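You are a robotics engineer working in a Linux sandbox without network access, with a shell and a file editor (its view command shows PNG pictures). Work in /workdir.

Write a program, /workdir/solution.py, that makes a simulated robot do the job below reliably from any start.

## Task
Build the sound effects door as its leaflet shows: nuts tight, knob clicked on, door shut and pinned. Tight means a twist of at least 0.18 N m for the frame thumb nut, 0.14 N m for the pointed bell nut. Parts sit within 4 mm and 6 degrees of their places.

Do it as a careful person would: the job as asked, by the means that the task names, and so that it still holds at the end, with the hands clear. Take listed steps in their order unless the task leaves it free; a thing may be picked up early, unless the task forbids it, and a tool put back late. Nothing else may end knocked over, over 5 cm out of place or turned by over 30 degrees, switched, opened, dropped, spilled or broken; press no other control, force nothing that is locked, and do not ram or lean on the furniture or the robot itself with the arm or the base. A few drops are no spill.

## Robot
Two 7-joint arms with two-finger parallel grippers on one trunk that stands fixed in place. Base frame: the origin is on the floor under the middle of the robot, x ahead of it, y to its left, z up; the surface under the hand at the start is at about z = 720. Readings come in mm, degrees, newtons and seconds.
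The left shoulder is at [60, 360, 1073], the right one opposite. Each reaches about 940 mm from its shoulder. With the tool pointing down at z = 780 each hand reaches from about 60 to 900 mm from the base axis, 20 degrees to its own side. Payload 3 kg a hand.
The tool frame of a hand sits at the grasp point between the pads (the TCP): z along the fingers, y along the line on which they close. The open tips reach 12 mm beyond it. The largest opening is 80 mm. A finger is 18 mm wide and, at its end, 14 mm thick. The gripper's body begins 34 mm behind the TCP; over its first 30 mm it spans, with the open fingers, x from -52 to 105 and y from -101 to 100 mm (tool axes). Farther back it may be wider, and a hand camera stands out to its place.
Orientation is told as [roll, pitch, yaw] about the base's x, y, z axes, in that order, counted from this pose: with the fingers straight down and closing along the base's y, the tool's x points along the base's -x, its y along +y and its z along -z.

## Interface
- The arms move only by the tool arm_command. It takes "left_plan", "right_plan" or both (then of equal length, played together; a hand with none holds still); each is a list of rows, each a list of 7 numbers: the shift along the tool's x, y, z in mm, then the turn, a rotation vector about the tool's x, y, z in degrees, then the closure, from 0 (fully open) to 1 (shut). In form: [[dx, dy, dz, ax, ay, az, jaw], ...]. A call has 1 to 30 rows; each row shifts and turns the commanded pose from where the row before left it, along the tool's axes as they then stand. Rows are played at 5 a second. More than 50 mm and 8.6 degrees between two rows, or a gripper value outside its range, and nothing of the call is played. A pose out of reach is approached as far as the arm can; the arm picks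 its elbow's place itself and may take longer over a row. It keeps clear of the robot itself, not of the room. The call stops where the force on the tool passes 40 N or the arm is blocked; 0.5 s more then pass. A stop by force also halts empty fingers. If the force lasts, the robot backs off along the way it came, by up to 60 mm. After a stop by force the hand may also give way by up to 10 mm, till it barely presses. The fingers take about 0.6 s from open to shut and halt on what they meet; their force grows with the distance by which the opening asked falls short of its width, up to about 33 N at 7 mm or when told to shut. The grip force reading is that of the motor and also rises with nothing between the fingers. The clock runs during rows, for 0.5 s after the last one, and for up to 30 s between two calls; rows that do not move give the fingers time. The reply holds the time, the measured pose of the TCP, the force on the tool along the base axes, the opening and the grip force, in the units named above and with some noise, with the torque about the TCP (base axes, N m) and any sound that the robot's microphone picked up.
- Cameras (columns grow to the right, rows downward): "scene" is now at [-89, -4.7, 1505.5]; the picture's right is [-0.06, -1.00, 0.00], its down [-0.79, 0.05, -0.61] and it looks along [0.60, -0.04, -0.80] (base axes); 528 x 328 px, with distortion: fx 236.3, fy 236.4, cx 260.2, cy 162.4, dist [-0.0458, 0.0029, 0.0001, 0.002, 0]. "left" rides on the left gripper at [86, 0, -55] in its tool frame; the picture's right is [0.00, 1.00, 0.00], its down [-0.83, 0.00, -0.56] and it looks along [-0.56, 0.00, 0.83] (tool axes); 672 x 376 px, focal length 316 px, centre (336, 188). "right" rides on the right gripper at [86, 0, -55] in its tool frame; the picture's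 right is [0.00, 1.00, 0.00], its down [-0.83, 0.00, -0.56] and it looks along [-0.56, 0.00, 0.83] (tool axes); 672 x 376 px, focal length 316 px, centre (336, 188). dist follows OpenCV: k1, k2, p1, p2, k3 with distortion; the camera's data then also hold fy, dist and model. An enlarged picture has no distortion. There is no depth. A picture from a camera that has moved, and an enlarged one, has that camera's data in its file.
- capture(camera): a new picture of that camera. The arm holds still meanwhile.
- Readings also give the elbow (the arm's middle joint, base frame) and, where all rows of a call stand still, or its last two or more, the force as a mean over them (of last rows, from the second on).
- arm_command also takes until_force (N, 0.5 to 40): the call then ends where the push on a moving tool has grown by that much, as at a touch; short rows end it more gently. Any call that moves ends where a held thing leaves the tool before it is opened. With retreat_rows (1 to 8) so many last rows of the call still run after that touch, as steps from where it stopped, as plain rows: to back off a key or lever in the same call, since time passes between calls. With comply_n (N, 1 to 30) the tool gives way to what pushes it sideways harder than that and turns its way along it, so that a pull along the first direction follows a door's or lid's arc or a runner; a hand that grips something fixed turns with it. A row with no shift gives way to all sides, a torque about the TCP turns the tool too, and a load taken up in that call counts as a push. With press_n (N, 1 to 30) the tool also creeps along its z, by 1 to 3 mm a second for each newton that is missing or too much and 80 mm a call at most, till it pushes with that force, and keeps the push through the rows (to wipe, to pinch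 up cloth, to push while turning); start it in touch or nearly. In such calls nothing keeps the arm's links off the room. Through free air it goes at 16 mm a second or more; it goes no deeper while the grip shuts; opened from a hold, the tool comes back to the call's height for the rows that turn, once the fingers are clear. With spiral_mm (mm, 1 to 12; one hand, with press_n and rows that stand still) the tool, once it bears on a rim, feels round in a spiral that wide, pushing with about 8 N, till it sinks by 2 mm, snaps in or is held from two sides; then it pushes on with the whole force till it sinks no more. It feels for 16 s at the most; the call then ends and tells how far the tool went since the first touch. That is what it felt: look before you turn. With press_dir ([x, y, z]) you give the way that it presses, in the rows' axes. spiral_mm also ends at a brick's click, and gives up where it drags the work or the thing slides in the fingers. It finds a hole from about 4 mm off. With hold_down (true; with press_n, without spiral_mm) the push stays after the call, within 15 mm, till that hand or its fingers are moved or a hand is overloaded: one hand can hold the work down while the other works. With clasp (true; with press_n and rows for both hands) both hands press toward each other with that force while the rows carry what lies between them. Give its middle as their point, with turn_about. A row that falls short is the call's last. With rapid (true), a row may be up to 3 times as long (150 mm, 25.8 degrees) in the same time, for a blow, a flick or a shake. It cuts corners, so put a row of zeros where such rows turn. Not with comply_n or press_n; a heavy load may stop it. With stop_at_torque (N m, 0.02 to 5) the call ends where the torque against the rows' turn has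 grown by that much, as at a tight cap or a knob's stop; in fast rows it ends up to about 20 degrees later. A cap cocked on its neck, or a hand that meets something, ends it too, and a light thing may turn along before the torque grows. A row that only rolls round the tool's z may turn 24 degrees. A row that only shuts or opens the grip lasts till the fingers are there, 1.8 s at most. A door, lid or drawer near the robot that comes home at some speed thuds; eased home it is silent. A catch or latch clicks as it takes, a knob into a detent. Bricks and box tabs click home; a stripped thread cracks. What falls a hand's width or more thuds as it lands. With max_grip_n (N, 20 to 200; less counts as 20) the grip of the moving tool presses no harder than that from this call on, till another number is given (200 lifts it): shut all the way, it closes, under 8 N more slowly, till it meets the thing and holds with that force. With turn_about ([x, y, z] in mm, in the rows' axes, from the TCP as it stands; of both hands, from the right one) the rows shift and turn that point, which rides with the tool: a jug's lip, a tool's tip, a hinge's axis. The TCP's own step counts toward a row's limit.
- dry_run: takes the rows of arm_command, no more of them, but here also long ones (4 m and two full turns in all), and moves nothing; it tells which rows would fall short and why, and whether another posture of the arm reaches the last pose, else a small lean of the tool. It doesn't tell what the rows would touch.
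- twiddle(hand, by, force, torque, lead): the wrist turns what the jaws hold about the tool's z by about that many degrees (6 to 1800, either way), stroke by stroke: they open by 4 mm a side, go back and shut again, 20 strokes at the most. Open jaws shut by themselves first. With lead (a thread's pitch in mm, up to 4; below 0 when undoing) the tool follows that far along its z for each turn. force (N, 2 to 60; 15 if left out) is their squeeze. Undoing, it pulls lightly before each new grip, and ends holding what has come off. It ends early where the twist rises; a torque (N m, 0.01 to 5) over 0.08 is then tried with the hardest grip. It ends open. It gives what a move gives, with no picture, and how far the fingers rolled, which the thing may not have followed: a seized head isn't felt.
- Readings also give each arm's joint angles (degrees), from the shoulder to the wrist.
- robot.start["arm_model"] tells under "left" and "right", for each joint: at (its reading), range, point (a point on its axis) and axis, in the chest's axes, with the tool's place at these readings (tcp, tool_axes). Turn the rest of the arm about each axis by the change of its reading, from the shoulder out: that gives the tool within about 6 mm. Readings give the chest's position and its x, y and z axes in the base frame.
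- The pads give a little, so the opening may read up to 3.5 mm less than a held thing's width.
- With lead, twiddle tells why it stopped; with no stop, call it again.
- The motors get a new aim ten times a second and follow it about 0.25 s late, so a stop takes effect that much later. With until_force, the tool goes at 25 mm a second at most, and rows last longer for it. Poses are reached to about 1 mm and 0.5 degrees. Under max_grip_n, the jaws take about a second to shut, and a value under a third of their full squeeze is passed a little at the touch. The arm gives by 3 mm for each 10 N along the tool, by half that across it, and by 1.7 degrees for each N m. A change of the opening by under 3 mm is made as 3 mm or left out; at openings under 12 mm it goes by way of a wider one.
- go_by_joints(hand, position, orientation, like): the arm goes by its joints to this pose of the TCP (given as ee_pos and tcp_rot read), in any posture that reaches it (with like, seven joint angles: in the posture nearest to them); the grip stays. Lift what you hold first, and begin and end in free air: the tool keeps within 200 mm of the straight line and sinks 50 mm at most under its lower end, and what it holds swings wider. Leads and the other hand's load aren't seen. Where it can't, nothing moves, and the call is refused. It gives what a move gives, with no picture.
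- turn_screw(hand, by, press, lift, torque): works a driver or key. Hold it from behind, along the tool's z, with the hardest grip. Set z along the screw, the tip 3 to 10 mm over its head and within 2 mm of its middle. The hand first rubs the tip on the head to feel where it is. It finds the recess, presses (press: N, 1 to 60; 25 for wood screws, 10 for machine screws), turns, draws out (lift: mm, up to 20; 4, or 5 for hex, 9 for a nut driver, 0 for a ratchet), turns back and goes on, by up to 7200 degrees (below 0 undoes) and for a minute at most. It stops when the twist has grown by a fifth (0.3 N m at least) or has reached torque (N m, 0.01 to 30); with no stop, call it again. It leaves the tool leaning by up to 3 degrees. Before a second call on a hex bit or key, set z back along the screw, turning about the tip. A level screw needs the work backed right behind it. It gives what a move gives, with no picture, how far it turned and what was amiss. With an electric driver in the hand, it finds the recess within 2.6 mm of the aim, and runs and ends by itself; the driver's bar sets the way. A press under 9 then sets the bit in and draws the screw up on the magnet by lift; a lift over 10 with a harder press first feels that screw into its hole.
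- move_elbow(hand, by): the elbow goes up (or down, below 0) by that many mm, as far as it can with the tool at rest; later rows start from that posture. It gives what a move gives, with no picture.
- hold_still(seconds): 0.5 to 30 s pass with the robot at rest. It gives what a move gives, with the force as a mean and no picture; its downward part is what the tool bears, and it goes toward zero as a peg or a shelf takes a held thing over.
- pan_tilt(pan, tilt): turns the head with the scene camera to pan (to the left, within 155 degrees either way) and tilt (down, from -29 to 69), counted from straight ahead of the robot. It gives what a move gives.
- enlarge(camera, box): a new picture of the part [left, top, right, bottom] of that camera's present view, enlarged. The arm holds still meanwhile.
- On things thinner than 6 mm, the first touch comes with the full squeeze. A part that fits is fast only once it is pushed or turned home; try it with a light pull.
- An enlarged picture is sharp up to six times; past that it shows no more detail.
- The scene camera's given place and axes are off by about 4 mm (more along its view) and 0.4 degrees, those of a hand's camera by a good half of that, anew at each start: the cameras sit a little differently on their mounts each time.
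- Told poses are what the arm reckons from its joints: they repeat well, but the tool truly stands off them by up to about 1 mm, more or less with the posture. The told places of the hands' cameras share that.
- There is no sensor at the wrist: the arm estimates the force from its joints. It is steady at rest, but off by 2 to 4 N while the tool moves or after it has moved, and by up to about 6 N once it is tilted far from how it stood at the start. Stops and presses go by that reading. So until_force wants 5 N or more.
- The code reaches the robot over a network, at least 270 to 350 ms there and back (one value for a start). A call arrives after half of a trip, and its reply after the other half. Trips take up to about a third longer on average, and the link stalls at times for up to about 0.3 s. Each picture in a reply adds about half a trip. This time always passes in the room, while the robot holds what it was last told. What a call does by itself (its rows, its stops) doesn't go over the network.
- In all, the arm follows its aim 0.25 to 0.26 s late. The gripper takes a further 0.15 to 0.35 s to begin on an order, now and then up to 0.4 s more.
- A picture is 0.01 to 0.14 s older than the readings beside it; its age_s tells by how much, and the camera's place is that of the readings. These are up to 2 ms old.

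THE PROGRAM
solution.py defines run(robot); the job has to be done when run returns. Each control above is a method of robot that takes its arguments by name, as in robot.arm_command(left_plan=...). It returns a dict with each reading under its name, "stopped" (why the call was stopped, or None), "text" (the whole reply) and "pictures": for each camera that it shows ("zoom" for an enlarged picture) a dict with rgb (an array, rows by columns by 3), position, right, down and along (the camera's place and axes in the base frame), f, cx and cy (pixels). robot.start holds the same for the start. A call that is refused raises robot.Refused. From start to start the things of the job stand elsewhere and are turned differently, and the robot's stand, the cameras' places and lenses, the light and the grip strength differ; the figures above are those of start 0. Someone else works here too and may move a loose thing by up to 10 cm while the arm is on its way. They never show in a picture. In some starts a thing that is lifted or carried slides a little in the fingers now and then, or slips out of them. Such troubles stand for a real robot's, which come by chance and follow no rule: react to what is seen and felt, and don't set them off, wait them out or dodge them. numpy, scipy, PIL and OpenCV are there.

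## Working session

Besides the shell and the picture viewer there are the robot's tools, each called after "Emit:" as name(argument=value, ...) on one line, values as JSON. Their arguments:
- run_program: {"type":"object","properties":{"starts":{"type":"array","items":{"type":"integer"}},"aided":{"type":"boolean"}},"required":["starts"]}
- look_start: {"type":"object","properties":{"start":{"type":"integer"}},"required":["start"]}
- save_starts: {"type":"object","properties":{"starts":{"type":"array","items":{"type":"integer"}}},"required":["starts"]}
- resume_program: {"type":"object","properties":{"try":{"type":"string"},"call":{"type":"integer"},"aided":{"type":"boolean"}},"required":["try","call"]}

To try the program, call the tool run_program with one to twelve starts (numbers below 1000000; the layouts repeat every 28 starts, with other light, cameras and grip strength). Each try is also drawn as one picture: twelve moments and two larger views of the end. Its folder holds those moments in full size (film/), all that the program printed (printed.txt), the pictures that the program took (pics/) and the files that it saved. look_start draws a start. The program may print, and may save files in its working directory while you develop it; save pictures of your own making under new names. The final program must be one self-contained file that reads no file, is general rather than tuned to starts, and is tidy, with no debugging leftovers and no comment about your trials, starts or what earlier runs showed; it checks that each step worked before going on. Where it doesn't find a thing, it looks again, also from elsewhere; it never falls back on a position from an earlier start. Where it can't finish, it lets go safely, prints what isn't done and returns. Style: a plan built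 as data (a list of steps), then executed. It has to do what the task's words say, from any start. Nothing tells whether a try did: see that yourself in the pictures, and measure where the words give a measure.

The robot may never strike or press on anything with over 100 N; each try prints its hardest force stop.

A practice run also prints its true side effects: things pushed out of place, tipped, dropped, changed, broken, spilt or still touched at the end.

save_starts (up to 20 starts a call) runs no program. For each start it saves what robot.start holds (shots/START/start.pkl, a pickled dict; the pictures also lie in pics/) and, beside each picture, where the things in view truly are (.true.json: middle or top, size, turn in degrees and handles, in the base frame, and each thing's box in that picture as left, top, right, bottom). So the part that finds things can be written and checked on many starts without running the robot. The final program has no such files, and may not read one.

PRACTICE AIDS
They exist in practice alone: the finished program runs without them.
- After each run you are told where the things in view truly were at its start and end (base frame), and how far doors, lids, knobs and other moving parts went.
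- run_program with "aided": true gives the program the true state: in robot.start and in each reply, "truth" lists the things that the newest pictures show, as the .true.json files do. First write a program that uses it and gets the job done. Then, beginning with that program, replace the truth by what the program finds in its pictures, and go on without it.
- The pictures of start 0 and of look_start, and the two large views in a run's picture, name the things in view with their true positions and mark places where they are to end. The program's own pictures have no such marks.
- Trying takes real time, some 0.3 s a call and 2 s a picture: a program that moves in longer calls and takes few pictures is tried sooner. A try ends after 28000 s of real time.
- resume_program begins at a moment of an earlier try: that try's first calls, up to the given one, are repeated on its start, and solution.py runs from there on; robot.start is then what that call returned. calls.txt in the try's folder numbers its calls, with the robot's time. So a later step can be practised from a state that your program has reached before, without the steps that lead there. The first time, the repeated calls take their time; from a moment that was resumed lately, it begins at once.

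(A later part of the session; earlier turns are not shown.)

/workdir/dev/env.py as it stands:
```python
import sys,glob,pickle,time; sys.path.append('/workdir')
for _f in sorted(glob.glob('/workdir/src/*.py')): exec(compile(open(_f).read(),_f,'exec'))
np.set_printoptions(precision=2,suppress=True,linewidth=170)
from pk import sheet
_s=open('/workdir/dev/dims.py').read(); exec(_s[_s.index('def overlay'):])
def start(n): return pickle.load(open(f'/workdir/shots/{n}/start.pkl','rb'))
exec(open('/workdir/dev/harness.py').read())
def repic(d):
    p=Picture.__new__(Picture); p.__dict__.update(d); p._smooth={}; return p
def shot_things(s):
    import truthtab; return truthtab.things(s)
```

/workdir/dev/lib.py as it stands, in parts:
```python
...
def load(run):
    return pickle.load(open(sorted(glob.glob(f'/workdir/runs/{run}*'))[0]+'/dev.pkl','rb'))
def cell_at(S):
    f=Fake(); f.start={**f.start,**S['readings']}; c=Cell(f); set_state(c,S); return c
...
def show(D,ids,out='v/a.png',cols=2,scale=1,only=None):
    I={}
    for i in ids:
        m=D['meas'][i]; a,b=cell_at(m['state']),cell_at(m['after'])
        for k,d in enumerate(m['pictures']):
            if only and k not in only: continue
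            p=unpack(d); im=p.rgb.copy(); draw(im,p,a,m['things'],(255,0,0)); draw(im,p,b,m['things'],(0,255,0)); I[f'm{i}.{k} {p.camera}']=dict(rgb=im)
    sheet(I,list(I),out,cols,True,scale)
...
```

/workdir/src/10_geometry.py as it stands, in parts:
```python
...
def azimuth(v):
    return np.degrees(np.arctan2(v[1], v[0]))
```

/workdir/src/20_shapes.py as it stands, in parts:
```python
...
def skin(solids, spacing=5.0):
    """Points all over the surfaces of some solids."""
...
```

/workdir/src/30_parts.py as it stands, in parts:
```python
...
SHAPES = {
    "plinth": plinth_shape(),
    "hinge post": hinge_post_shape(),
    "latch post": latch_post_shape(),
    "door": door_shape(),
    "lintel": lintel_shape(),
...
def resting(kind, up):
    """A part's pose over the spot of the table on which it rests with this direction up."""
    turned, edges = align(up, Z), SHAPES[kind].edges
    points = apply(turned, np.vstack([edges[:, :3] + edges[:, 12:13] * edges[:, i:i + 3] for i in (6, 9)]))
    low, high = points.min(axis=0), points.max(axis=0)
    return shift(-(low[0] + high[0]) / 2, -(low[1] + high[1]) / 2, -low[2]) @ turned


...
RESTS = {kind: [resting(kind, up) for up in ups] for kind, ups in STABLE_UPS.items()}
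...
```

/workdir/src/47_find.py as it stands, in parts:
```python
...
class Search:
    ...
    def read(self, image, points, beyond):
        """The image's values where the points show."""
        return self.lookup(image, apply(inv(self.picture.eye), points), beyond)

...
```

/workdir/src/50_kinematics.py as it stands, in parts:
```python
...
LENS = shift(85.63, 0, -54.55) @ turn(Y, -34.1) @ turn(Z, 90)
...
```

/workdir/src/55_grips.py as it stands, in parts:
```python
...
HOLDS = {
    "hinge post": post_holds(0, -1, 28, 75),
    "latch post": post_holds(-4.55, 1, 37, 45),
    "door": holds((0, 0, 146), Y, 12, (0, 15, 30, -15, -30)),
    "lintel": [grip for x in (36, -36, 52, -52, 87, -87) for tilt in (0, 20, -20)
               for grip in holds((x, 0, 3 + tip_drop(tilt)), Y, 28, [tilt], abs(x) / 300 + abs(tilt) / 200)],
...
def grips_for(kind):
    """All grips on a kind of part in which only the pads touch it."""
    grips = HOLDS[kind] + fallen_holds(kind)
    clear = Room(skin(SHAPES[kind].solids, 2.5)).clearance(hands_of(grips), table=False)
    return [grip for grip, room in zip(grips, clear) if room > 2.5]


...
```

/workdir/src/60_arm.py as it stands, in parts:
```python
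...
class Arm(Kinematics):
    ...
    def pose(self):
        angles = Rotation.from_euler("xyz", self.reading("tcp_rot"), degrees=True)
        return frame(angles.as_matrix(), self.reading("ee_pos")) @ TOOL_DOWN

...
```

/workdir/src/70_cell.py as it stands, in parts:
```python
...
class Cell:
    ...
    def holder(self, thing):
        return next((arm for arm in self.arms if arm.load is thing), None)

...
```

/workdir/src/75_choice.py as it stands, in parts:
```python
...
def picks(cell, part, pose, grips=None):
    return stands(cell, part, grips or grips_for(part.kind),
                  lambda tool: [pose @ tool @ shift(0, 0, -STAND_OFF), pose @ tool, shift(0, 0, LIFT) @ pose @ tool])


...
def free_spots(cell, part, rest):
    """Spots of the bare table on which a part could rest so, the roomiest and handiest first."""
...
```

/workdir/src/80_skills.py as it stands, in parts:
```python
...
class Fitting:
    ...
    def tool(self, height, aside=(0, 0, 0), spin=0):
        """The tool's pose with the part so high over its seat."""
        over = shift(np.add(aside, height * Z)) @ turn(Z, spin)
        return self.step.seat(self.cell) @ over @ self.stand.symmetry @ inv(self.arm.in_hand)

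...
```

```bash
cd /workdir; cat dev/lg.py; echo; python3 dev/lg.py 035_start151 140 260 | cut -c1-220 | head -70
```

```text
import pickle,glob,sys
d=pickle.load(open(glob.glob(f'/workdir/runs/{sys.argv[1]}*')[0]+'/dev.pkl','rb'))
lo,hi=int(sys.argv[2]),int(sys.argv[3]) if len(sys.argv)>3 else 10**6
for n,c,kw,r in d['log']:
    if lo<=n<=hi and c not in('capture','enlarge'):
        for h in 'left','right':
            if h+'_plan' in kw or kw.get('hand')==h:
                print(n,c[:7],h[0],len(kw.get(h+'_plan',[])),r.get('clock'),*[r.get(h+'_'+k) for k in('ee_pos','tcp_rot','grip_width','grip_force','ft_force','ft_torque')],{k:v for k,v in kw.items() if not k.endswith('plan') and k not in('hand','like','position','orientation')} or '')

142 arm_com l 2 353.1 [540.2, -0.5, 812.4] [0.6, 0.5, -30.2] 28.9 0.1 [0.5, -0.3, -0.7] [0.18, 0.12, -0.01] 
143 arm_com l 21 358.5 [641.5, 445.8, 812.6] [-0.3, 0.0, -48.8] 28.9 0.1 [-0.3, -1.9, -0.4] [0.4, 0.04, -0.09] 
145 arm_com l 13 362.8 [643.5, 447.5, 763.1] [-0.3, 0.1, -48.7] 28.9 0.0 [-0.4, -3.1, 2.5] [0.52, 0.1, -0.08] {'until_force': 7}
146 arm_com l 7 365.2 [641.5, 446.2, 738.2] [0.2, 0.2, -49.1] 28.9 0.0 [-0.8, -1.8, 1.4] [0.22, -0.09, 0.06] {'until_force': 7}
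147 arm_com l 2 366.9 [641.7, 445.9, 738.4] [0.4, 0.0, -49.4] 19.7 43.3 [-0.1, -2.0, 2.6] [0.19, -0.15, 0.06] 
148 arm_com l 7 370.1 [641.7, 446.1, 793.5] [0.4, 0.2, -49.4] 19.7 43.1 [-0.1, -0.7, -1.3] [0.34, 0.02, -0.02] {'until_force': 12}
150 arm_com l 30 378.8 [492.7, 105.1, 1005.9] [50.2, 56.8, 124.9] 19.7 42.8 [-2.5, -3.2, 4.7] [0.51, -0.7, 0.48] 
151 arm_com l 12 382.2 [506.3, 125.4, 926.5] [92.2, 25.6, 174.3] 19.7 42.6 [-2.1, -3.2, 5.6] [0.49, -0.56, 0.54] 
153 arm_com r 2 384.7 [329.2, -520.1, 1100.2] [0.0, -0.2, 0.1] 36.7 0.1 [-0.8, 0.8, -3.0] [0.19, -0.1, 0.07] 
154 arm_com r 30 391.6 [374.0, 41.5, 881.6] [-78.3, 32.7, -164.5] 36.7 0.0 [0.0, 3.2, -2.2] [0.36, 0.24, -0.03] 
155 arm_com r 3 393.2 [362.3, 60.7, 865.1] [-81.0, 24.0, -169.5] 36.7 0.1 [1.8, 3.4, -0.7] [0.08, 0.06, 0.27] 
157 arm_com r 11 397.1 [359.2, 102.9, 860.1] [-85.3, 23.7, -179.3] 36.7 0.1 [-0.2, 3.8, -2.7] [0.21, 0.03, -0.1] {'until_force': 7}
158 arm_com r 7 399.4 [359.8, 128.8, 859.4] [-85.4, 24.2, -178.9] 36.7 0.0 [0.4, 3.4, -2.9] [0.27, 0.08, -0.18] {'until_force': 7}
159 arm_com r 2 401.1 [359.6, 128.9, 859.2] [-85.9, 24.2, -179.1] 28.2 42.6 [0.9, 4.3, -2.3] [0.18, 0.02, -0.08] 
160 arm_com l 2 402.9 [506.2, 125.3, 926.5] [92.2, 25.5, 174.2] 29.6 0.0 [-2.5, -3.2, 7.2] [0.48, -0.37, 0.45] 
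161 arm_com l 8 406.8 [515.4, 199.8, 924.0] [92.2, 25.5, 174.2] 29.6 0.1 [-3.1, -3.5, 7.9] [0.5, -0.31, 0.6] {'until_force': 12}
162 arm_com l 30 413.8 [343.0, 503.9, 1085.8] [-5.0, 2.9, 7.2] 29.6 0.1 [0.2, -1.5, 1.8] [0.42, 0.05, 0.17] 
163 arm_com l 3 415.3 [330.5, 520.2, 1098.7] [-0.2, 0.0, 0.0] 29.6 0.0 [-0.7, -3.6, 2.1] [0.44, 0.13, 0.03] 
165 arm_com r 30 423.6 [453.4, 132.6, 899.7] [79.7, 1.2, -9.8] 27.9 42.9 [0.9, 4.5, -2.5] [0.12, 0.16, -0.21] 
166 arm_com r 6 425.7 [465.0, 131.6, 900.5] [78.4, -18.8, -7.2] 27.9 42.9 [1.3, 3.7, -1.6] [0.02, 0.03, -0.14] 
168 arm_com l 2 428.2 [330.6, 520.0, 1098.8] [-0.2, 0.1, 0.1] 36.7 0.0 [-1.3, -2.3, 0.8] [0.36, -0.03, 0.0] 
169 arm_com l 30 435.2 [411.6, 240.4, 889.8] [97.0, 24.9, 165.4] 36.7 0.1 [-3.3, -1.2, 8.3] [0.65, -0.64, 0.8] 
170 arm_com l 4 436.9 [414.1, 200.1, 867.8] [99.5, 19.9, 167.7] 36.7 0.0 [-2.8, -0.6, 8.3] [0.72, -0.66, 0.59] 
172 arm_com l 9 441.4 [411.8, 164.7, 874.1] [96.0, 20.3, 157.0] 36.7 0.0 [-2.7, -2.8, 5.8] [0.35, -0.55, 0.41] {'until_force': 7}
173 arm_com l 7 443.7 [399.9, 142.5, 875.6] [95.8, 20.7, 157.0] 36.7 0.1 [-1.7, -1.8, 7.3] [0.71, -0.61, 0.56] {'until_force': 7}
174 arm_com l 2 445.4 [399.8, 142.8, 875.7] [95.8, 20.7, 157.4] 27.9 42.8 [-1.8, -2.4, 8.4] [0.81, -0.56, 0.42] 
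175 arm_com r 2 447.1 [465.8, 131.9, 900.6] [78.5, -18.8, -7.2] 37.1 0.0 [1.8, 3.7, -3.1] [0.28, 0.08, -0.01] 
176 arm_com r 8 451.1 [452.0, 59.4, 914.6] [78.5, -18.8, -7.3] 37.1 0.1 [0.3, 3.3, -1.1] [0.24, 0.13, -0.16] {'until_force': 12}
177 arm_com r 26 457.3 [330.5, -520.3, 1100.0] [0.0, 0.2, 0.0] 37.1 0.0 [0.3, 0.4, -1.5] [0.2, 0.02, 0.14] 
179 arm_com l 5 460.8 [399.9, 142.8, 875.4] [95.8, 20.7, 157.5] 27.9 43.1 [-2.6, -3.1, 7.8] [0.6, -0.69, 0.61] 
181 arm_com l 5 470.0 [399.9, 142.8, 875.4] [95.8, 20.7, 157.5] 27.9 43.1 [-2.7, -3.2, 7.9] [0.61, -0.69, 0.61] 
183 arm_com l 5 478.3 [399.9, 142.8, 875.4] [95.8, 20.7, 157.5] 27.9 43.2 [-2.6, -3.2, 7.8] [0.6, -0.69, 0.6] 
184 arm_com l 5 486.1 [399.9, 142.8, 875.4] [95.8, 20.7, 157.5] 27.9 43.0 [-2.4, -3.2, 7.8] [0.61, -0.68, 0.59] 
186 arm_com l 5 494.0 [399.9, 142.8, 875.4] [95.8, 20.7, 157.5] 27.9 43.0 [-2.6, -3.2, 7.7] [0.59, -0.68, 0.6] 
188 arm_com l 30 502.4 [592.5, 369.8, 1100.0] [-2.0, 3.6, 4.4] 27.9 43.0 [-1.8, -0.4, 0.0] [0.02, -0.2, -0.09] 
189 arm_com l 2 503.8 [600.2, 378.8, 1121.1] [0.1, 0.0, 0.1] 27.9 42.7 [-0.7, -0.6, -0.2] [0.12, -0.02, -0.06] 
200 arm_com l 30 525.6 [697.8, 257.7, 912.1] [-0.5, 70.0, 137.1] 27.9 43.3 [-0.1, -1.5, 0.9] [0.24, 0.16, -0.04] 
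201 arm_com r 30 532.5 [575.3, 100.3, 929.3] [-3.3, -29.8, 31.9] 37.1 0.1 [1.0, 0.9, -1.1] [0.09, 0.18, -0.03] 
202 arm_com r 4 534.2 [542.6, 149.9, 904.0] [0.1, -31.2, 33.6] 37.1 0.1 [0.7, 0.6, -0.9] [0.19, 0.08, 0.06] 
205 arm_com l 1 539.1 [697.8, 259.6, 909.0] [0.8, 68.4, 138.3] 27.9 42.7 [-0.2, -1.7, 1.0] [0.17, 0.15, 0.16] {'until_force': 12}
206 arm_com l 5 541.4 [696.6, 259.5, 873.7] [0.8, 68.4, 138.3] 27.9 43.2 [0.1, -2.5, 0.0] [0.18, 0.25, 0.06] {'until_force': 12}
211 arm_com r 24 550.2 [707.1, 146.4, 864.9] [0.3, -30.7, 93.5] 37.1 0.1 [0.0, 3.0, -1.7] [-0.08, 0.09, 0.0] 
212 go_by_j r 0 551.8 [707.5, 146.6, 865.3] [-0.2, -31.0, 93.8] 37.1 0.0 [0.1, 2.9, -2.7] [0.0, 0.01, 0.03] 
213 go_by_j r 0 553.2 [706.7, 146.7, 864.7] [0.0, -31.2, 93.6] 37.1 0.0 [-1.3, 1.6, -2.2] [0.38, -0.11, -0.06] 
214 go_by_j r 0 554.7 [707.0, 147.1, 865.0] [0.0, -31.0, 93.6] 37.1 0.1 [-0.2, 0.9, -2.4] [0.2, -0.1, 0.0] 
217 arm_com l 3 558.3 [698.0, 258.6, 867.8] [0.0, 69.8, 137.6] 27.9 43.1 [1.1, -1.1, 0.2] [-0.02, 0.02, 0.02] {'until_force': 12}
218 arm_com l 19 563.2 [698.8, 258.4, 833.7] [0.6, 69.5, 138.6] 27.9 43.0 [-0.9, 1.0, 9.3] [0.1, 0.13, -0.1] {'until_force': 12}
219 arm_com l 2 565.2 [698.7, 258.3, 833.7] [0.5, 69.5, 138.4] 37.1 0.1 [0.9, 0.4, 2.7] [0.03, 0.19, -0.11] 
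220 arm_com l 8 569.2 [645.4, 305.6, 857.1] [0.4, 69.6, 138.4] 37.1 0.1 [2.6, -1.9, 1.0] [0.06, 0.16, -0.21] {'until_force': 12}
225 arm_com r 30 579.2 [445.3, -480.8, 1128.7] [-0.8, -2.4, 17.0] 37.1 0.1 [-0.8, -0.5, -1.9] [0.18, 0.0, 0.09] 
226 arm_com r 7 581.6 [330.0, -518.9, 1104.4] [-0.5, 0.0, 0.2] 37.1 0.0 [-0.1, 1.0, -0.8] [0.16, 0.11, 0.08] 
227 arm_com l 2 594.8 [645.6, 305.5, 856.8] [0.5, 69.5, 138.4] 45.9 0.1 [1.0, -0.4, 1.0] [0.17, 0.25, 0.05] 
228 arm_com l 30 602.0 [499.9, 85.1, 818.7] [-5.6, 17.9, -22.5] 45.9 0.1 [-1.0, 2.0, 3.5] [-0.28, -0.23, 0.27] 
229 arm_com l 6 604.1 [497.2, 42.4, 808.4] [0.0, 15.4, -40.1] 45.9 0.0 [-1.1, 0.9, 1.0] [0.18, -0.01, -0.08] 
231 arm_com l 13 608.4 [486.0, 53.0, 761.6] [-0.1, 15.3, -40.4] 45.9 0.0 [0.3, -3.0, 3.6] [0.36, 0.11, 0.13] {'until_force': 7}
232 arm_com l 7 610.8 [481.7, 56.9, 736.3] [0.0, 14.7, -40.4] 45.9 0.1 [-0.3, -0.5, 4.2] [0.17, -0.23, 0.06] {'until_force': 7}
233 arm_com l 2 612.5 [481.8, 57.0, 736.5] [0.0, 14.6, -40.4] 36.7 43.4 [-0.3, -0.4, 4.3] [0.16, -0.24, 0.07] 
234 arm_com l 7 615.6 [481.8, 57.0, 791.2] [0.0, 14.5, -40.4] 36.7 43.0 [-0.7, -0.7, -0.9] [0.15, -0.05, 0.03] {'until_force': 12}
236 arm_com l 27 622.6 [608.9, 158.3, 987.2] [-0.2, -74.5, -41.8] 36.7 43.0 [0.0, -2.1, 0.1] [0.19, 0.09, 0.18] 
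237 arm_com r 28 629.1 [639.3, 10.5, 947.5] [0.2, -15.8, 103.6] 37.1 0.0 [1.3, 1.9, -1.1] [0.09, 0.24, 0.17] 
240 arm_com l 1 631.9 [608.0, 156.2, 988.8] [1.3, -75.3, -42.4] 36.7 42.7 [-1.2, 0.0, -1.3] [-0.06, -0.07, 0.25] {'until_force': 12}
241 arm_com l 5 634.2 [609.6, 156.1, 953.0] [1.4, -75.3, -42.5] 36.7 42.5 [0.5, -1.2, 0.7] [0.19, 0.17, -0.05] {'until_force': 12}
243 arm_com r 2 636.3 [640.3, 9.2, 945.4] [0.2, -15.9, 103.6] 37.1 0.1 [-0.4, 1.4, -1.1] [0.14, 0.12, 0.18] 
246 arm_com r 16 641.7 [468.9, 22.4, 902.2] [-0.1, -31.1, 43.8] 37.1 0.1 [1.5, 2.8, -0.7] [-0.1, 0.2, -0.07] 
249 arm_com l 3 645.5 [607.7, 157.7, 946.6] [0.2, -75.6, -41.3] 36.7 42.6 [0.0, -1.2, 0.6] [0.3, 0.07, 0.1] {'until_force': 12}
250 arm_com l 19 650.3 [607.8, 157.5, 912.1] [0.2, -75.6, -41.9] 36.7 42.8 [-2.1, -0.5, 11.1] [0.2, 0.28, 0.07] {'until_force': 12}
251 arm_com l 2 652.7 [607.8, 157.6, 912.0] [0.3, -75.6, -41.9] 45.6 0.0 [-0.1, -0.8, 2.6] [0.17, 0.15, 0.07] 
252 arm_com l 8 656.6 [553.3, 206.3, 928.8] [0.4, -75.7, -41.9] 45.6 0.0 [0.7, 0.2, 1.1] [0.0, 0.06, 0.05] {'until_force': 12}
256 arm_com r 27 665.6 [330.3, -520.1, 1101.5] [-0.3, 0.1, -0.1] 37.1 0.0 [0.4, -0.4, -1.7] [0.16, -0.07, 0.05] 
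257 arm_com l 2 668.5 [553.1, 206.0, 928.6] [1.0, -75.3, -42.5] 20.7 0.1 [2.3, -1.7, 1.6] [0.21, 0.18, 0.04] 
```

```bash
cd /workdir && grep -n "plinth [01]\.[0-9]* \[\|Trouble\|==" runs/035_start150/log.txt | cut -c1-230 | head -70
```

```text
28:[76] Trouble with the step 'click the knob on': the left hand has not got the knob.
29:== recover 76 call 76 t=206 cpu=105 mem=235
46:== fit hinge post call 142 t=399 cpu=218 mem=244
59:== fit latch post call 186 t=521 cpu=231 mem=244
69:== fit door call 218 t=610 cpu=252 mem=244
79:== fit knob call 254 t=687 cpu=263 mem=244
89:== shut door call 305 t=792 cpu=280 mem=244
90:== fit pin call 305 t=792 cpu=287 mem=244
99:== fit lintel call 346 t=890 cpu=303 mem=244
105:[366] Trouble with the step 'lay the lintel on the posts': the left arm was stopped: left hand out of reach, approached as far as the arm can.
106:== recover 366 call 366 t=948 cpu=307 mem=244
108:  [382] m42 s1 plinth 1.00 [-1.1 0.1 -0.6 -0.0 -0.1 0.2] 
116:== fit first nut call 411 t=1072 cpu=366 mem=251
131:== fit second nut call 455 t=1335 cpu=380 mem=251
132:[455] Trouble with the step 'tighten a thumb nut on the latch post': no hand reaches the second nut.
133:== recover 455 call 455 t=1335 cpu=383 mem=251
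169:== fit dome call 579 t=1805 cpu=437 mem=276
179:== fit bell nut call 612 t=1884 cpu=447 mem=276
195:== end call 655 t=2123 cpu=457 mem=276
```

```bash
cd /workdir && sed -n '1,45p;99,170p' runs/035_start150/log.txt | cut -c1-200
```

```text
  [12] f0 scene plinth 0.94/0.76 [584.7 3.7 742.3] [574.0, 0.0, 740.0] yaw -124.0 tilt 0
  [12] f1 scene door 0.90/0.61 [544.9 -285.0 806.0] [529.0, -283.0, 806.0] yaw -132.0 tilt 90
  [12] f2 scene hinge post 0.98/0.60 [695.7 125.5 737.1] [700.0, 115.0, 741.0] yaw -141.0 tilt 90
  [12] f3 scene latch post 0.93/0.58 [367.3 -178.0 734.9] [369.0, -181.0, 745.0] yaw -126.0 tilt 90
  [12] f4 scene lintel 0.98/0.44 [447.1 -125.6 732.8] [445.0, -128.0, 746.0] yaw -56.0 tilt 0
  [12] f5 scene leaflet 0.76/0.00 [897.6 -243.6 847.3] [882.0, -235.0, 853.0] yaw -127.0 tilt 0
  [12] f6 scene pin block 0.97/0.00 [754.2 -54.6 734.9] [753.0, -60.0, 735.0] yaw -135.0 tilt 0
  [12] f7 scene first nut 0.99/0.98 [473.5 136.6 727.5] [474.0, 133.0, 727.0] yaw 169.0 tilt 0 [676.0, -65.0, 727.0] yaw -11.0 tilt 0
  [12] f8 scene second nut 0.98/0.48 [677.2 -60.4 727.7] [474.0, 133.0, 727.0] yaw 169.0 tilt 0 [676.0, -65.0, 727.0] yaw -11.0 tilt 0
  [12] f9 scene bell nut 1.00/0.53 [550.5 159.5 731.3] [551.0, 155.0, 731.0] yaw -62.0 tilt 0
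  [12] f10 scene pin 0.92/0.61 [787.5 -26.0 726.6] [792.0, -34.0, 727.0] yaw -116.0 tilt 90
  [12] f11 scene knob 1.00/0.58 [716.2 -164.0 737.6] [714.0, -169.0, 733.0] yaw 36.0 tilt 0
  [12] f12 scene dome 0.75/0.34 [802.6 167.7 729.6] [804.0, 162.0, 729.0] yaw -108.0 tilt 0
  [14] f13 right plinth 1.00/0.00 [576.2 -1.2 741.8] [574.0, 0.0, 740.0] yaw -124.0 tilt 0
  [39] f14 scene plinth 0.99/0.83 [574.7 3.5 740.9] [574.0, 0.0, 740.0] yaw -124.0 tilt 0
  [41] f15 left first nut 0.96/0.55 [474.1 134.4 727.9] [474.0, 133.0, 727.0] yaw 169.0 tilt 0 [676.0, -65.0, 727.0] yaw -11.0 tilt 0
  [43] f16 left second nut 0.98/0.00 [677.1 -63.5 727.8] [474.0, 133.0, 727.0] yaw 169.0 tilt 0 [676.0, -65.0, 727.0] yaw -11.0 tilt 0
  [45] f17 left bell nut 0.94/0.00 [551.4 156.9 731.1] [551.0, 155.0, 731.0] yaw -62.0 tilt 0
  [47] f18 left pin 0.95/0.58 [787.8 -30.2 726.9] [792.0, -34.0, 727.0] yaw -116.0 tilt 90
  [49] f19 left knob 1.00/0.00 [714.8 -167.8 737.6] [714.0, -169.0, 733.0] yaw 36.0 tilt 0
  [51] f20 left dome 0.60/0.30 [804.2 162.2 729.7] [804.0, 162.0, 729.0] yaw -108.0 tilt 0
  [56] f21 right dome 0.95/0.00 [805.1 162.9 731.0] [804.0, 162.0, 729.0] yaw -108.0 tilt 0
  [68] f32 scene second nut 0.18/0.00 [698.5 -69.8 728.4] [474.0, 133.0, 727.0] yaw 169.0 tilt 0 [676.0, -65.0, 727.0] yaw -11.0 tilt 0
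lenses [0.6 -2.5 -5.3 0.1 0.1 0.0] [1.4 -0.9 0.5 0.3 -0.1 0.1] [-2.2 0.1 0.9 -0.5 0.3 0.1] clutter 2686
  fetch knob l25 0.5
  [73] m0 l2 knob 0.92 [1.3 -0.4 0.2 0.0 -0.0 8.9] 
  [75] arm_command left F=[-0.6, 0.4, 2.1] z=754.2 w=36.4 stopped=stopped in row 7 (left hand): the force on the tool changed by as much as was asked; the commanded pose now li
[76] Trouble with the step 'click the knob on': the left hand has not got the knob.
== recover 76 call 76 t=206 cpu=105 mem=235
  [88] m1 s1 plinth 0.22 UNSEEN
  [98] f33 scene plinth 1.00/0.84 [590.6 -42.1 740.3] [589.0, -43.0, 740.0] yaw -122.0 tilt 0
  [100] f34 right plinth 0.97/0.76 [590.2 -42.2 740.8] [589.0, -43.0, 740.0] yaw -122.0 tilt 0
  [100] f45 scene second nut 0.25/0.00 [692.7 -66.9 726.9] [474.0, 133.0, 727.0] yaw 169.0 tilt 0 [676.0, -65.0, 727.0] yaw -11.0 tilt 0
  fetch knob l25 0.6
  [105] m2 l2 knob 1.00 [-1.3 0.6 -0.3 -0.0 0.0 0.0] 
  [111] m3 l2 knob* 0.93 [-0.1 -0.1 -0.4 -0.1 -1.0 -0.0] 
  [115] m4 l2 knob* 0.91 
  [117] arm_command left F=[-0.2, 2.3, 1.5] z=743.6 w=25.2 stopped=stopped in row 9 (left hand): the force on the tool changed by as much as was asked; the commanded pose now li
  [121] m5 l2 knob 1.00 
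  fetch pin r90 1.8
  [127] m6 r2 pin 0.89 
  [133] m7 r2 pin* 0.99 
  [136] m8 r2 pin* 0.98 [0.9 -0.3 -0.8 -0.4 1.2 0.0] 
  [138] arm_command right F=[-2.1, -0.3, 0.4] z=736.8 w=40.8 stopped=stopped in row 7 (right hand): the force on the tool changed by as much as was asked; the commanded pose now l
  [142] m9 r2 pin 0.92 [-1.0 -1.9 0.2 0.1 -0.1 -0.0] 
== fit lintel call 346 t=890 cpu=303 mem=244
  fetch lintel r0 0.5
  [350] m38 r1 lintel 1.00 [-1.1 -0.4 1.0 0.0 0.0 -0.0] 
  [355] m39 r1 lintel* 0.99 
  [361] m40 r2 lintel* 0.97 
  [366] arm_command left F=[-3.6, -0.5, 3.8] z=950.7 w=36.0 stopped= left hand out of reach, approached as far as the arm can: row 5 (row 5: the arm would meet the robot's body; short by 7.0 mm and 0.
[366] Trouble with the step 'lay the lintel on the posts': the left arm was stopped: left hand out of reach, approached as far as the arm can.
== recover 366 call 366 t=948 cpu=307 mem=244
  [368] m41 r1 lintel* 0.95 
  [382] m42 s1 plinth 1.00 [-1.1 0.1 -0.6 -0.0 -0.1 0.2] 
  fetch lintel r0 0.2
  [386] m43 r2 lintel* 0.92 [-0.8 -0.2 1.7 -0.0 5.3 0.3] 
  [398] m44 r8 lintel* 0.95 
  [400] arm_command right F=[-2.9, -0.7, 5.9] z=942.3 w=27.6 stopped=
  height 0.0
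  [408] m45 r6 lintel 0.96 [-0.1 -0.3 1.0 -0.1 -0.0 0.2] 
  seat error [0.0 0.4 0.4 -0.0 0.2 -179.8] [603.0, -53.0, 952.0] yaw 58.0 tilt 0
== fit first nut call 411 t=1072 cpu=366 mem=251
  fetch first nut l0 0.5
  [416] m46 l2 first nut 0.97 
  [422] m47 l2 first nut* 0.81 
  [430] m48 l4 first nut* 0.87 
  [436] m49 l4 first nut* 0.94 
  [438] arm_command left F=[1.1, 1.1, 5.4] z=965.4 w=24.4 stopped=
  height 5.5
  [442] twiddle left F=[0.7, 0.4, 0.2] z=961.3 w=38.8 stopped= fingers rolled: 540.0 strokes: 5
  [444] twiddle left F=[1.4, 0.4, -1.0] z=962.4 w=38.4 stopped= fingers rolled: 540.0 strokes: 5
  [446] twiddle left F=[1.3, 1.4, 0.2] z=961.1 w=38.4 stopped= fingers rolled: 540.0 strokes: 5
  [448] twiddle left F=[0.6, 0.5, -0.5] z=959.6 w=38.4 stopped= fingers rolled: 540.0 strokes: 5
  [450] twiddle left F=[0.8, 0.1, -1.6] z=960.6 w=38.4 stopped=the twist at the wrist rose to the torque asked for fingers rolled: 12.0 strokes: 2
  [455] m50 l3 first nut 0.97 [-1.8 0.0 -0.6 0.3 -0.8 0.1] 
  seat error [0.1 0.1 0.6 0.3 -0.1 0.0] [641.0, 7.0, 950.0] yaw 69.0 tilt 0 [676.0, -65.0, 727.0] yaw -11.0 tilt 0
== fit second nut call 455 t=1335 cpu=380 mem=251
[455] Trouble with the step 'tighten a thumb nut on the latch post': no hand reaches the second nut.
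== recover 455 call 455 t=1335 cpu=383 mem=251
  [466] m51 s1 plinth 0.99 
  [476] f54 scene second nut 0.63/0.54 [544.6 5.7 725.9] [641.0, 7.0, 950.0] yaw 69.0 tilt 0 [676.0, -65.0, 727.0] yaw -11.0 tilt 0
  [479] f55 left second nut 0.30/0.19 [559.1 58.0 727.5] [641.0, 7.0, 950.0] yaw 69.0 tilt 0 [676.0, -65.0, 727.0] yaw -11.0 tilt 0
  [485] f56 right second nut 0.27/0.25 [585.5 73.2 776.3] [641.0, 7.0, 950.0] yaw 69.0 tilt 0 [676.0, -65.0, 727.0] yaw -11.0 tilt 0
  [486] x0 EXAMINE second nut 0.18 rest [558.9 59.0 727.0] up [ 0.  0. -1.] | rival | true [641.0, 7.0, 950.0] yaw 69.0 tilt 0 [676.0, -65.0, 727.0] yaw -11.0 tilt 0 5s
  [488] f57 right second nut 0.47/0.42 [537.2 -10.4 733.1] [641.0, 7.0, 950.0] yaw 69.0 tilt 0 [676.0, -65.0, 727.0] yaw -11.0 tilt 0
  [495] f58 left second nut 0.32/0.31 [551.3 17.5 734.0] [641.0, 7.0, 950.0] yaw 69.0 tilt 0 [676.0, -65.0, 727.0] yaw -11.0 tilt 0
  [496] x1 EXAMINE second nut 0.00 rest [538.8 -10.5 732.9] up [ 1. -0.  0.] | rival 0.00 rest [525.6 -28.6 727.9] up [ 0.  0. -1.] | true [641.0, 7.0, 950.0] yaw 69.0 tilt 0 [676.0, -65.0, 727.0] yaw
  [500] f59 right second nut 0.98/0.93 [676.8 -65.1 730.1] [641.0, 7.0, 950.0] yaw 69.0 tilt 0 [676.0, -65.0, 727.0] yaw -11.0 tilt 0
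  [502] f60 right second nut 0.97/0.65 [676.3 -65.2 728.7] [641.0, 7.0, 950.0] yaw 69.0 tilt 0 [676.0, -65.0, 727.0] yaw -11.0 tilt 0
  [506] f61 right second nut 0.94/0.69 [680.1 -67.0 730.4] [641.0, 7.0, 950.0] yaw 69.0 tilt 0 [676.0, -65.0, 727.0] yaw -11.0 tilt 0
  [507] x2 EXAMINE second nut 0.85 rest [676.2 -64.8 727.7] up [-0.  0.  1.] | rival 0.49 rest [676.1 -63.2 728.2] up [-0. -0. -1.] | true [641.0, 7.0, 950.0] yaw 69.0 tilt 0 [676.0, -65.0, 727.0] yaw
  fetch second nut r35>l180>r0 6.4
  [512] m52 r2 second nut 0.89 
  [518] m53 r2 second nut* 0.85 [0.4 -0.1 -1.3 -0.4 -1.0 -0.3] 
  [522] m54 r2 second nut* 0.93 
  [526] m55 l2 second nut* 0.89 
  [527] arm_command left F=[0.3, 6.8, 3.8] z=893.6 w=34.0 stopped=
  [528] arm_command left F=[-0.3, 6.2, 3.6] z=891.3 w=34.0 stopped=
  [534] m56 l2 second nut* 0.84 
  [537] m57 l2 second nut* 0.86 
  [540] m58 r2 second nut* 0.97 [-1.3 0.1 0.9 -0.4 -0.4 0.0] 
  [545] arm_command left F=[1.1, 5.2, 4.2] z=890.1 w=34.0 stopped=
  [548] m59 r2 second nut* 0.83 
  [554] m60 r4 second nut* 0.91 
  [560] m61 r4 second nut* 0.89 | door 0.76 [-0.2 -0.4 -0.7 0.5 0.1 1.6] | first nut 0.00 [1.5 -3.2 -0.7 0.7 0.3 -0.1] 
  [562] arm_command right F=[-3.0, -0.4, 1.7] z=965.0 w=24.8 stopped=stopped in row 7 (right hand): the force on the tool changed by as much as was asked; the commanded pose now l
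  height 6.4
  [566] twiddle right F=[-0.7, 0.0, 1.3] z=964.5 w=39.2 stopped= fingers rolled: 540.0 strokes: 5
  [568] twiddle right F=[-0.6, -0.3, 0.8] z=964.5 w=39.2 stopped= fingers rolled: 540.0 strokes: 5
  [570] twiddle right F=[0.4, -0.9, 1.4] z=962.8 w=39.2 stopped= fingers rolled: 540.0 strokes: 5
  [572] twiddle right F=[0.3, -1.3, 1.6] z=960.5 w=39.2 stopped= fingers rolled: 540.0 strokes: 5
  [574] twiddle right F=[0.7, -1.7, 2.3] z=960.1 w=39.2 stopped=the twist at the wrist rose to the torque asked for fingers rolled: 17.0 strokes: 2
  [579] m62 r3 second nut 0.97 [0.2 -0.2 1.5 -0.2 -0.1 -1.0] | door 0.81 [0.1 -0.2 0.3 -0.5 -0.1 -1.6] | first nut 0.00 [-1.2 2.7 0.1 -0.7 -0.4 -0.3] 
  seat error [-0.2 0.0 1.1 -0.2 -0.3 0.0] [640.0, 7.0, 950.0] yaw 69.0 tilt 0 [566.0, -111.0, 950.0] yaw 71.0 tilt 0
== fit dome call 579 t=1805 cpu=437 mem=276
  fetch dome l14 0.4
```

```bash
cd /workdir && awk '/== fit hinge post/,/== fit latch post/' runs/035_start151/log.txt | cut -c1-200
```

```text
== fit hinge post call 141 t=344 cpu=158 mem=244
  fetch hinge post l90@-17>r105@150>l70@76 2.7
  [144] m4 l1 hinge post 0.85 
  [149] m5 l1 hinge post* 0.78 [0.5 0.1 -0.6 0.1 2.8 0.5] 
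  [152] m6 l1 hinge post* 0.91 
  [156] m7 r1 hinge post* 0.88 [3.8 -2.4 31.2 -0.1 -11.3 -2.0] 
  [161] arm_command left F=[-3.1, -3.5, 7.9] z=924.0 w=29.6 stopped=
  [164] m8 r1 hinge post* 0.98 [0.9 0.0 3.6 0.0 -9.1 -0.1] 
  [167] m9 r1 hinge post* 0.94 
  [171] m10 l1 hinge post* 0.72 [-5.2 -2.1 -1.2 -0.7 -0.1 0.2] 
  [172] arm_command left F=[-2.7, -2.8, 5.8] z=874.1 w=36.7 stopped=
  [173] arm_command left F=[-1.7, -1.8, 7.3] z=875.6 w=36.7 stopped=
  [178] m11 l1 hinge post* 0.51 UNSEEN
[178] Trouble with the step 'stand the hinge post in its socket': the hinge post is not seen in the left hand.
== recover 178 call 178 t=457 cpu=167 mem=244
  [180] m12 l1 hinge post* 0.52 UNSEEN
[180] Trouble with the step 'stand the hinge post in its socket': no free spot is found for the hinge post.
== recover 180 call 180 t=461 cpu=173 mem=244
  [182] m13 l1 hinge post* 0.51 UNSEEN
[182] Trouble with the step 'stand the hinge post in its socket': no free spot is found for the hinge post.
== recover 182 call 182 t=470 cpu=179 mem=244
[183] Trouble with the step 'stand the hinge post in its socket': no free spot is found for the hinge post.
== recover 183 call 183 t=478 cpu=185 mem=244
  [185] m14 l1 hinge post* 0.51 UNSEEN
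[185] Trouble with the step 'stand the hinge post in its socket': no free spot is found for the hinge post.
== recover 185 call 185 t=486 cpu=191 mem=244
  [187] m15 l1 hinge post* 0.51 [2.7 0.1 2.5 0.5 6.1 -0.6] 
  [199] m16 s1 plinth 0.98 
  fetch hinge post l70@76 0.4
  [204] m17 l2 hinge post* 0.61 [-0.0 -0.1 -3.1 -0.4 -4.6 0.7] | plinth 0.96 [-0.7 -1.9 -0.8 -0.0 0.0 -0.2] 
  [216] m18 l6 hinge post* 0.96 [0.0 0.1 -1.5 -0.3 -1.1 0.1] 
  [218] arm_command left F=[-0.9, 1.0, 9.3] z=833.7 w=27.9 stopped=
  height 0.9
  [224] m19 l4 hinge post 0.88 
  seat error [-0.3 -0.1 0.1 -0.2 0.4 0.3] [696.0, 261.0, 842.0] yaw -132.0 tilt 0
== fit latch post call 226 t=582 cpu=215 mem=245
```

```bash
cd /workdir && cat > /tmp/t.py <<'E'
exec(open('/workdir/dev/lib.py').read())
D=load('035_start151')
c=cell_at(D['states']['recover 180']); part=c['hinge post']; arm=c.holder(part)
for rest in RESTS[part.kind] + [resting(part.kind, part.pose[2, :3])]:
    F=free_spots(c,part,rest); print(len(F),[ (len(P),sum(s.arm is arm for s in P)) for P in (picks(c,part,s@rest,[arm.grip]) for s in F[:30])])
    print([(int(s[0,3]),int(s[1,3]),int(azimuth(s[:3,0]))) for s in F[:20]])
print(arm.grip.tool.round(2))
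show(D,[7,10,11,17],cols=2,only=[0])
E
OMP_NUM_THREADS=1 python3 /tmp/t.py
```

```text
121 [(0, 0), (1, 0), (0, 0), (0, 0), (0, 0), (0, 0), (0, 0), (0, 0), (1, 0), (1, 0), (0, 0), (0, 0), (0, 0), (1, 0), (0, 0), (0, 0), (0, 0), (0, 0), (0, 0), (0, 0), (0, 0), (0, 0), (0, 0), (0, 0), (0, 0), (0, 0), (0, 0), (0, 0), (1, 0), (0, 0)]
[(740, -175, 29), (740, -200, -149), (690, -25, 29), (740, -175, 59), (740, -200, 29), (740, -150, 29), (740, -150, -149), (740, -125, 29), (740, -175, -149), (740, -200, -120), (715, -100, 29), (740, -200, 59), (690, -50, -149), (740, -225, -149), (715, -125, 29), (715, -75, -149), (740, -150, 59), (715, -75, 29), (740, -175, -120), (690, -50, 29)]
95 [(0, 0), (0, 0), (0, 0), (0, 0), (0, 0), (0, 0), (0, 0), (0, 0), (0, 0), (0, 0), (0, 0), (0, 0), (0, 0), (0, 0), (0, 0), (0, 0), (0, 0), (0, 0), (0, 0), (0, 0), (0, 0), (0, 0), (0, 0), (0, 0), (0, 0), (0, 0), (0, 0), (0, 0), (0, 0), (0, 0)]
[(740, -175, -30), (740, -175, -59), (740, -200, -59), (740, -150, -59), (740, -200, 119), (690, -50, -59), (740, -175, 119), (715, -75, -59), (740, -150, -30), (715, -75, 119), (715, -150, -59), (740, -225, -30), (740, -200, -30), (715, -50, 119), (715, -100, -59), (740, -100, 119), (740, -125, -59), (715, -100, 119), (740, -225, -59), (690, -25, -59)]
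99 [(0, 0), (0, 0), (0, 0), (0, 0), (0, 0), (0, 0), (0, 0), (0, 0), (0, 0), (0, 0), (0, 0), (0, 0), (0, 0), (0, 0), (0, 0), (0, 0), (0, 0), (0, 0), (0, 0), (0, 0), (0, 0), (0, 0), (0, 0), (0, 0), (0, 0), (0, 0), (0, 0), (0, 0), (0, 0), (0, 0)]
[(740, -175, 119), (740, -200, -59), (740, -175, -59), (715, -100, 119), (690, -50, -59), (740, -150, -59), (740, -200, 119), (715, -75, 119), (715, -75, -59), (740, -150, 150), (740, -175, -30), (715, -50, 119), (740, -150, 119), (740, -225, -59), (690, -25, 119), (740, -200, 150), (740, -225, -30), (740, -125, 119), (740, -175, 150), (690, -50, 119)]
97 [(0, 0), (0, 0), (0, 0), (0, 0), (0, 0), (0, 0), (0, 0), (0, 0), (0, 0), (0, 0), (0, 0), (0, 0), (0, 0), (0, 0), (0, 0), (0, 0), (0, 0), (0, 0), (0, 0), (0, 0), (0, 0), (0, 0), (0, 0), (0, 0), (0, 0), (0, 0), (0, 0), (0, 0), (0, 0), (0, 0)]
[(740, -200, 89), (740, -175, 89), (715, -100, 59), (715, -125, -120), (690, -50, -120), (690, -25, 59), (715, -125, 59), (740, -175, -90), (740, -150, -90), (740, -150, 89), (740, -200, -90), (690, -50, 59), (690, -75, 59), (740, -200, -120), (740, -225, 89), (740, -175, 59), (740, -200, -59), (740, -175, -59), (740, -200, 119), (740, -225, -90)]
106 [(0, 0), (0, 0), (0, 0), (0, 0), (0, 0), (0, 0), (0, 0), (0, 0), (0, 0), (0, 0), (0, 0), (0, 0), (0, 0), (0, 0), (0, 0), (0, 0), (0, 0), (0, 0), (0, 0), (0, 0), (0, 0), (0, 0), (0, 0), (0, 0), (0, 0), (0, 0), (0, 0), (0, 0), (0, 0), (0, 0)]
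[(740, -175, -59), (740, -200, 119), (740, -200, -59), (740, -175, 119), (740, -175, -30), (740, -150, -59), (715, -150, -90), (715, -125, -90), (690, -50, 89), (740, -225, -59), (690, -75, 89), (740, -125, -59), (690, -25, -90), (715, -100, -90), (715, -150, 89), (690, -50, -90), (690, -25, 89), (715, -150, -59), (715, -75, -59), (690, -75, -90)]
[[ 0.    1.    0.    0.  ]
 [ 0.34  0.    0.94 -4.29]
 [ 0.94  0.   -0.34 76.2 ]
 [ 0.    0.    0.    1.  ]]
```

View /workdir/v/a.png

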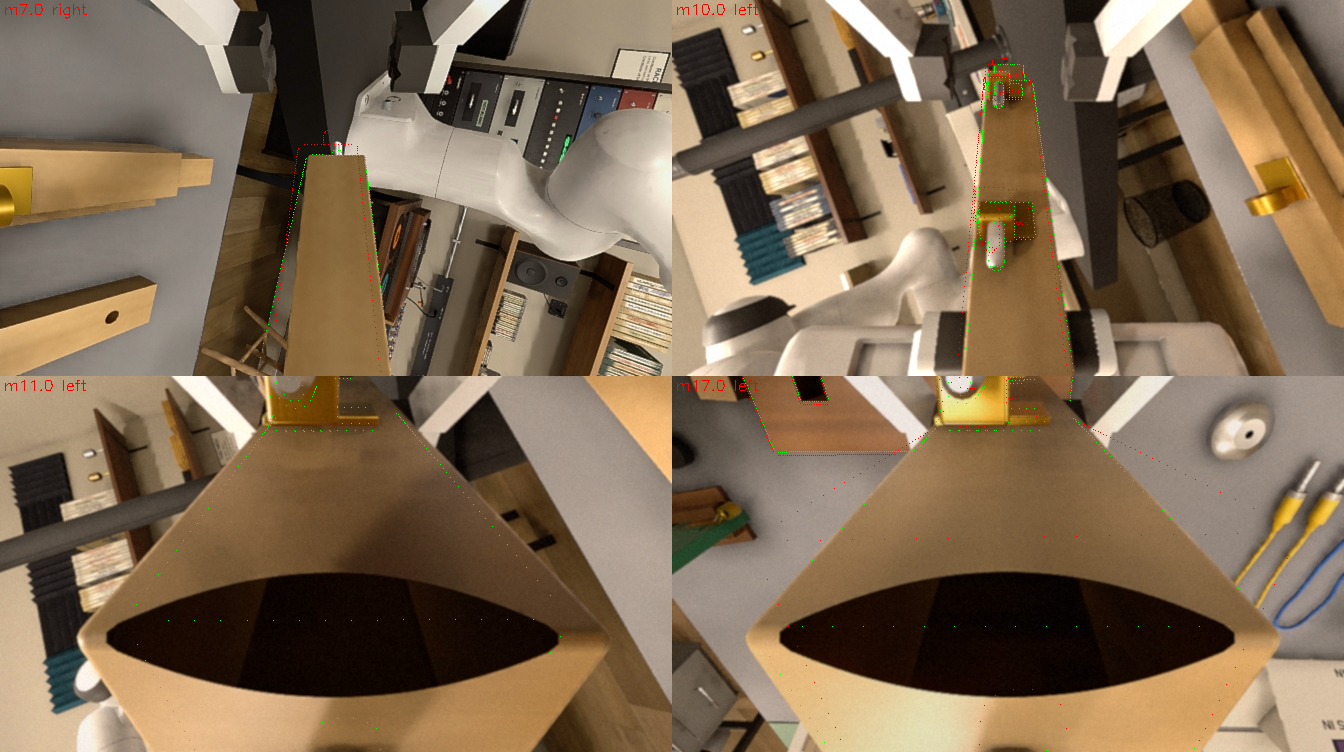

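```bash
cd /workdir && cat > /tmp/t.py <<'E'
exec(open('/workdir/dev/lib.py').read())
for kind in HOLDS:
    G=grips_for(kind); pts=skin(SHAPES[kind].solids,2.5)
    d=np.array([np.linalg.norm(pts-(g.tool@LENS)[:3,3],axis=1).min() for g in G])
    print(kind,len(G),[(f'{g.tilt:.0f}@{g.tool[2,3]:.0f}{"" if g.fits else "x"}',int(x)) for g,x in zip(G,d) if x<45])
E
OMP_NUM_THREADS=1 python3 /tmp/t.py; grep -h "fetch .* post" runs/03[3-5]*/log.txt | sed 's/ [0-9.]*$//' | sort | uniq -c | sort -rn | head -40
```

```text
hinge post 67 [('105@150', 18), ('90@151', 43), ('90@151', 41), ('70@76', 15), ('90@75', 44), ('90@75', 42), ('110@74', 16), ('90@-17', 42), ('90@151x', 42), ('90@75x', 42), ('90@75x', 43), ('68@76x', 13), ('90@151x', 42), ('90@75x', 43), ('90@75x', 42), ('68@76x', 13), ('90@151x', 36), ('90@75x', 37), ('90@75x', 36), ('68@76x', 10)]
latch post 65 [('105@150', 20), ('75@152', 41), ('90@151', 31), ('105@150', 18), ('90@45', 40), ('110@44', 27), ('90@-17', 30), ('90@151x', 32), ('90@45x', 32), ('112@44x', 26), ('112@44x', 28), ('135@43x', 25), ('100@150x', 27), ('78@45x', 23), ('100@44x', 36), ('123@43x', 26)]
door 52 [('90@26x', 28), ('90@120x', 28), ('90@98x', 33), ('90@98x', 39), ('150@8x', 39), ('90@70x', 44), ('60@72x', 16)]
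lintel 78 [('20@17', 43), ('20@17', 43), ('0@15', 35), ('20@17', 21), ('0@15', 35), ('20@17', 21), ('0@15', 16), ('0@15', 16), ('90@9x', 42), ('90@9x', 39), ('90@9x', 42), ('90@9x', 39), ('90@9x', 42), ('90@9x', 42), ('160@8x', 40), ('178@7x', 43), ('138@8x', 40), ('155@8x', 41), ('178@7x', 43), ('160@7x', 15)]
thumb nut 46 []
bell nut 46 []
dome 24 []
knob 64 []
pin 42 []
     16   fetch hinge post l90@151
     11   fetch latch post l75@152
      9   fetch latch post r90@151
      5   fetch latch post l90@-17>r45@153
      5   fetch hinge post l90@75>r45@153
      4   fetch latch post l90@45>r45@153
      3   fetch latch post l90@151
      3   fetch hinge post l90@-17>r45@153
      3   fetch hinge post l90@-17>r105@150>l70@76
      2   fetch latch post r90@45>l45@153
      2   fetch hinge post l90@75>r105@150>l70@76
      2   fetch hinge post l90@151>r120@-19>l45@153
      1   fetch latch post r75@152
      1   fetch hinge post r45@153
      1   fetch hinge post r120@-19>l70@76>r45@153
      1   fetch hinge post l90@75>r90@151>l70@76
      1   fetch hinge post l70@76
      1   fetch hinge post l105@-18>r45@153
      1   fetch hinge post l105@-18>r105@150>l70@76
```

```bash
cd /workdir && grep -n "dome\|Trouble\|lenses" runs/035_start148/log.txt | cut -c1-150 | head -50; awk '/== fit door/,/== fit knob/' runs/035_start148/log.txt | cut -c1-330
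```

```text
13:  [12] f12 scene dome 0.26/0.15 [772.5 -550.5 729.3] [783.0, -458.0, 729.0] yaw 151.0 tilt 0
22:  [65] f21 scene dome 0.26/0.22 [528.3 -240.1 729.5] [783.0, -458.0, 729.0] yaw 151.0 tilt 0
23:  [68] f22 left dome 0.33/0.29 [584.6 -560.9 729.5] [783.0, -458.0, 729.0] yaw 151.0 tilt 0
24:  [68] f23 scene dome 0.59/0.48 [1075.2 -716.1 729.0] [783.0, -458.0, 729.0] yaw 151.0 tilt 0
25:  [80] f24 scene dome 0.32/0.24 [615.6 -93.5 729.3] [783.0, -458.0, 729.0] yaw 151.0 tilt 0
26:  [90] f25 scene dome 0.30/0.29 [244.0 -374.1 729.3] [783.0, -458.0, 729.0] yaw 151.0 tilt 0
27:  [92] f26 right dome 0.30/0.23 [648.8 -470.8 729.3] [783.0, -458.0, 729.0] yaw 151.0 tilt 0
28:  [94] f27 right dome 0.34/0.00 [731.7 -394.0 729.5] [783.0, -458.0, 729.0] yaw 151.0 tilt 0
29:  [96] f28 right dome 0.43/0.36 [498.9 -87.1 730.2] [783.0, -458.0, 729.0] yaw 151.0 tilt 0
30:  [98] f29 right dome 0.30/0.00 [780.5 -548.5 729.4] [783.0, -458.0, 729.0] yaw 151.0 tilt 0
31:  [102] f30 right dome 0.00/0.00 False [783.0, -458.0, 729.0] yaw 151.0 tilt 0
32:  [104] f31 right dome 0.33/0.32 [1064.7 -719.6 729.5] [783.0, -458.0, 729.0] yaw 151.0 tilt 0
33:[104] Trouble with finding the kit: the dome is not found.
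46:  [116] f44 scene dome 0.93/0.13 [782.2 -460.7 729.5] [783.0, -458.0, 729.0] yaw 151.0 tilt 0
55:  [165] f53 right dome 0.85/0.00 [782.9 -457.9 729.8] [783.0, -458.0, 729.0] yaw 151.0 tilt 0
56:lenses [3.6 -2.6 0.4 0.2 -0.1 0.0] [-1.0 1.7 -1.6 -0.0 -0.1 0.1] [-1.9 -4.1 -5.8 -0.4 -0.0 -0.2] clutter 2566
105:[345] Trouble with the step 'hang the door': the left arm was stopped: left hand out of reach, approached as far as the arm can.
188:== fit dome call 608 t=1733 cpu=306 mem=249
189:  fetch dome r25 0.6
190:  [612] m57 r2 dome 0.84 
191:  [618] m58 r2 dome* 0.85 
192:  [627] m59 r4 dome* 0.94 | hinge post 0.70 
193:  [640] m60 r6 dome* 0.90 | latch post 0.69 [0.2 0.1 -0.2 0.1 0.2 1.3] 
196:  [648] m61 r4 dome 0.90 
== fit door call 318 t=775 cpu=215 mem=245
  fetch door r0@150 0.6
  [323] m24 r1 door 0.81 [1.3 -1.8 0.0 -0.0 0.1 0.1] 
  [328] m25 r1 door* 0.78 
  [336] m26 r2 door* 0.85 
  [345] arm_command left F=[-3.0, -4.2, 1.8] z=892.6 w=46.5 stopped= left hand out of reach, approached as far as the arm can: row 3 (row 3: the arm would meet the other arm; short by 16.0 mm and 0.0 degrees)
[345] Trouble with the step 'hang the door': the left arm was stopped: left hand out of reach, approached as far as the arm can.
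== recover 345 call 345 t=831 cpu=218 mem=245
  [347] m27 r1 door* 0.83 
  [361] m28 s1 plinth 0.99 
  [361] f72 scene second nut 0.65/0.56 [813.7 -154.2 727.8] [826.0, -156.0, 727.0] yaw 148.0 tilt 0 [665.0, -200.0, 727.0] yaw -159.0 tilt 0
  fetch door r0@150 0.1
  [368] m29 r2 door* 0.85 
  [381] m30 r9 door* 0.84 
  [383] arm_command right F=[0.1, -1.6, 4.9] z=912.4 w=12.0 stopped=
  height 0.0
  [392] m31 r6 door 0.82 [0.5 0.1 -1.0 0.0 1.0 -0.1] 
  seat error [-1.1 2.0 -0.3 0.0 0.4 1.7] [588.0, -334.0, 841.0] yaw -175.0 tilt 90
== fit knob call 394 t=935 cpu=250 mem=249
```

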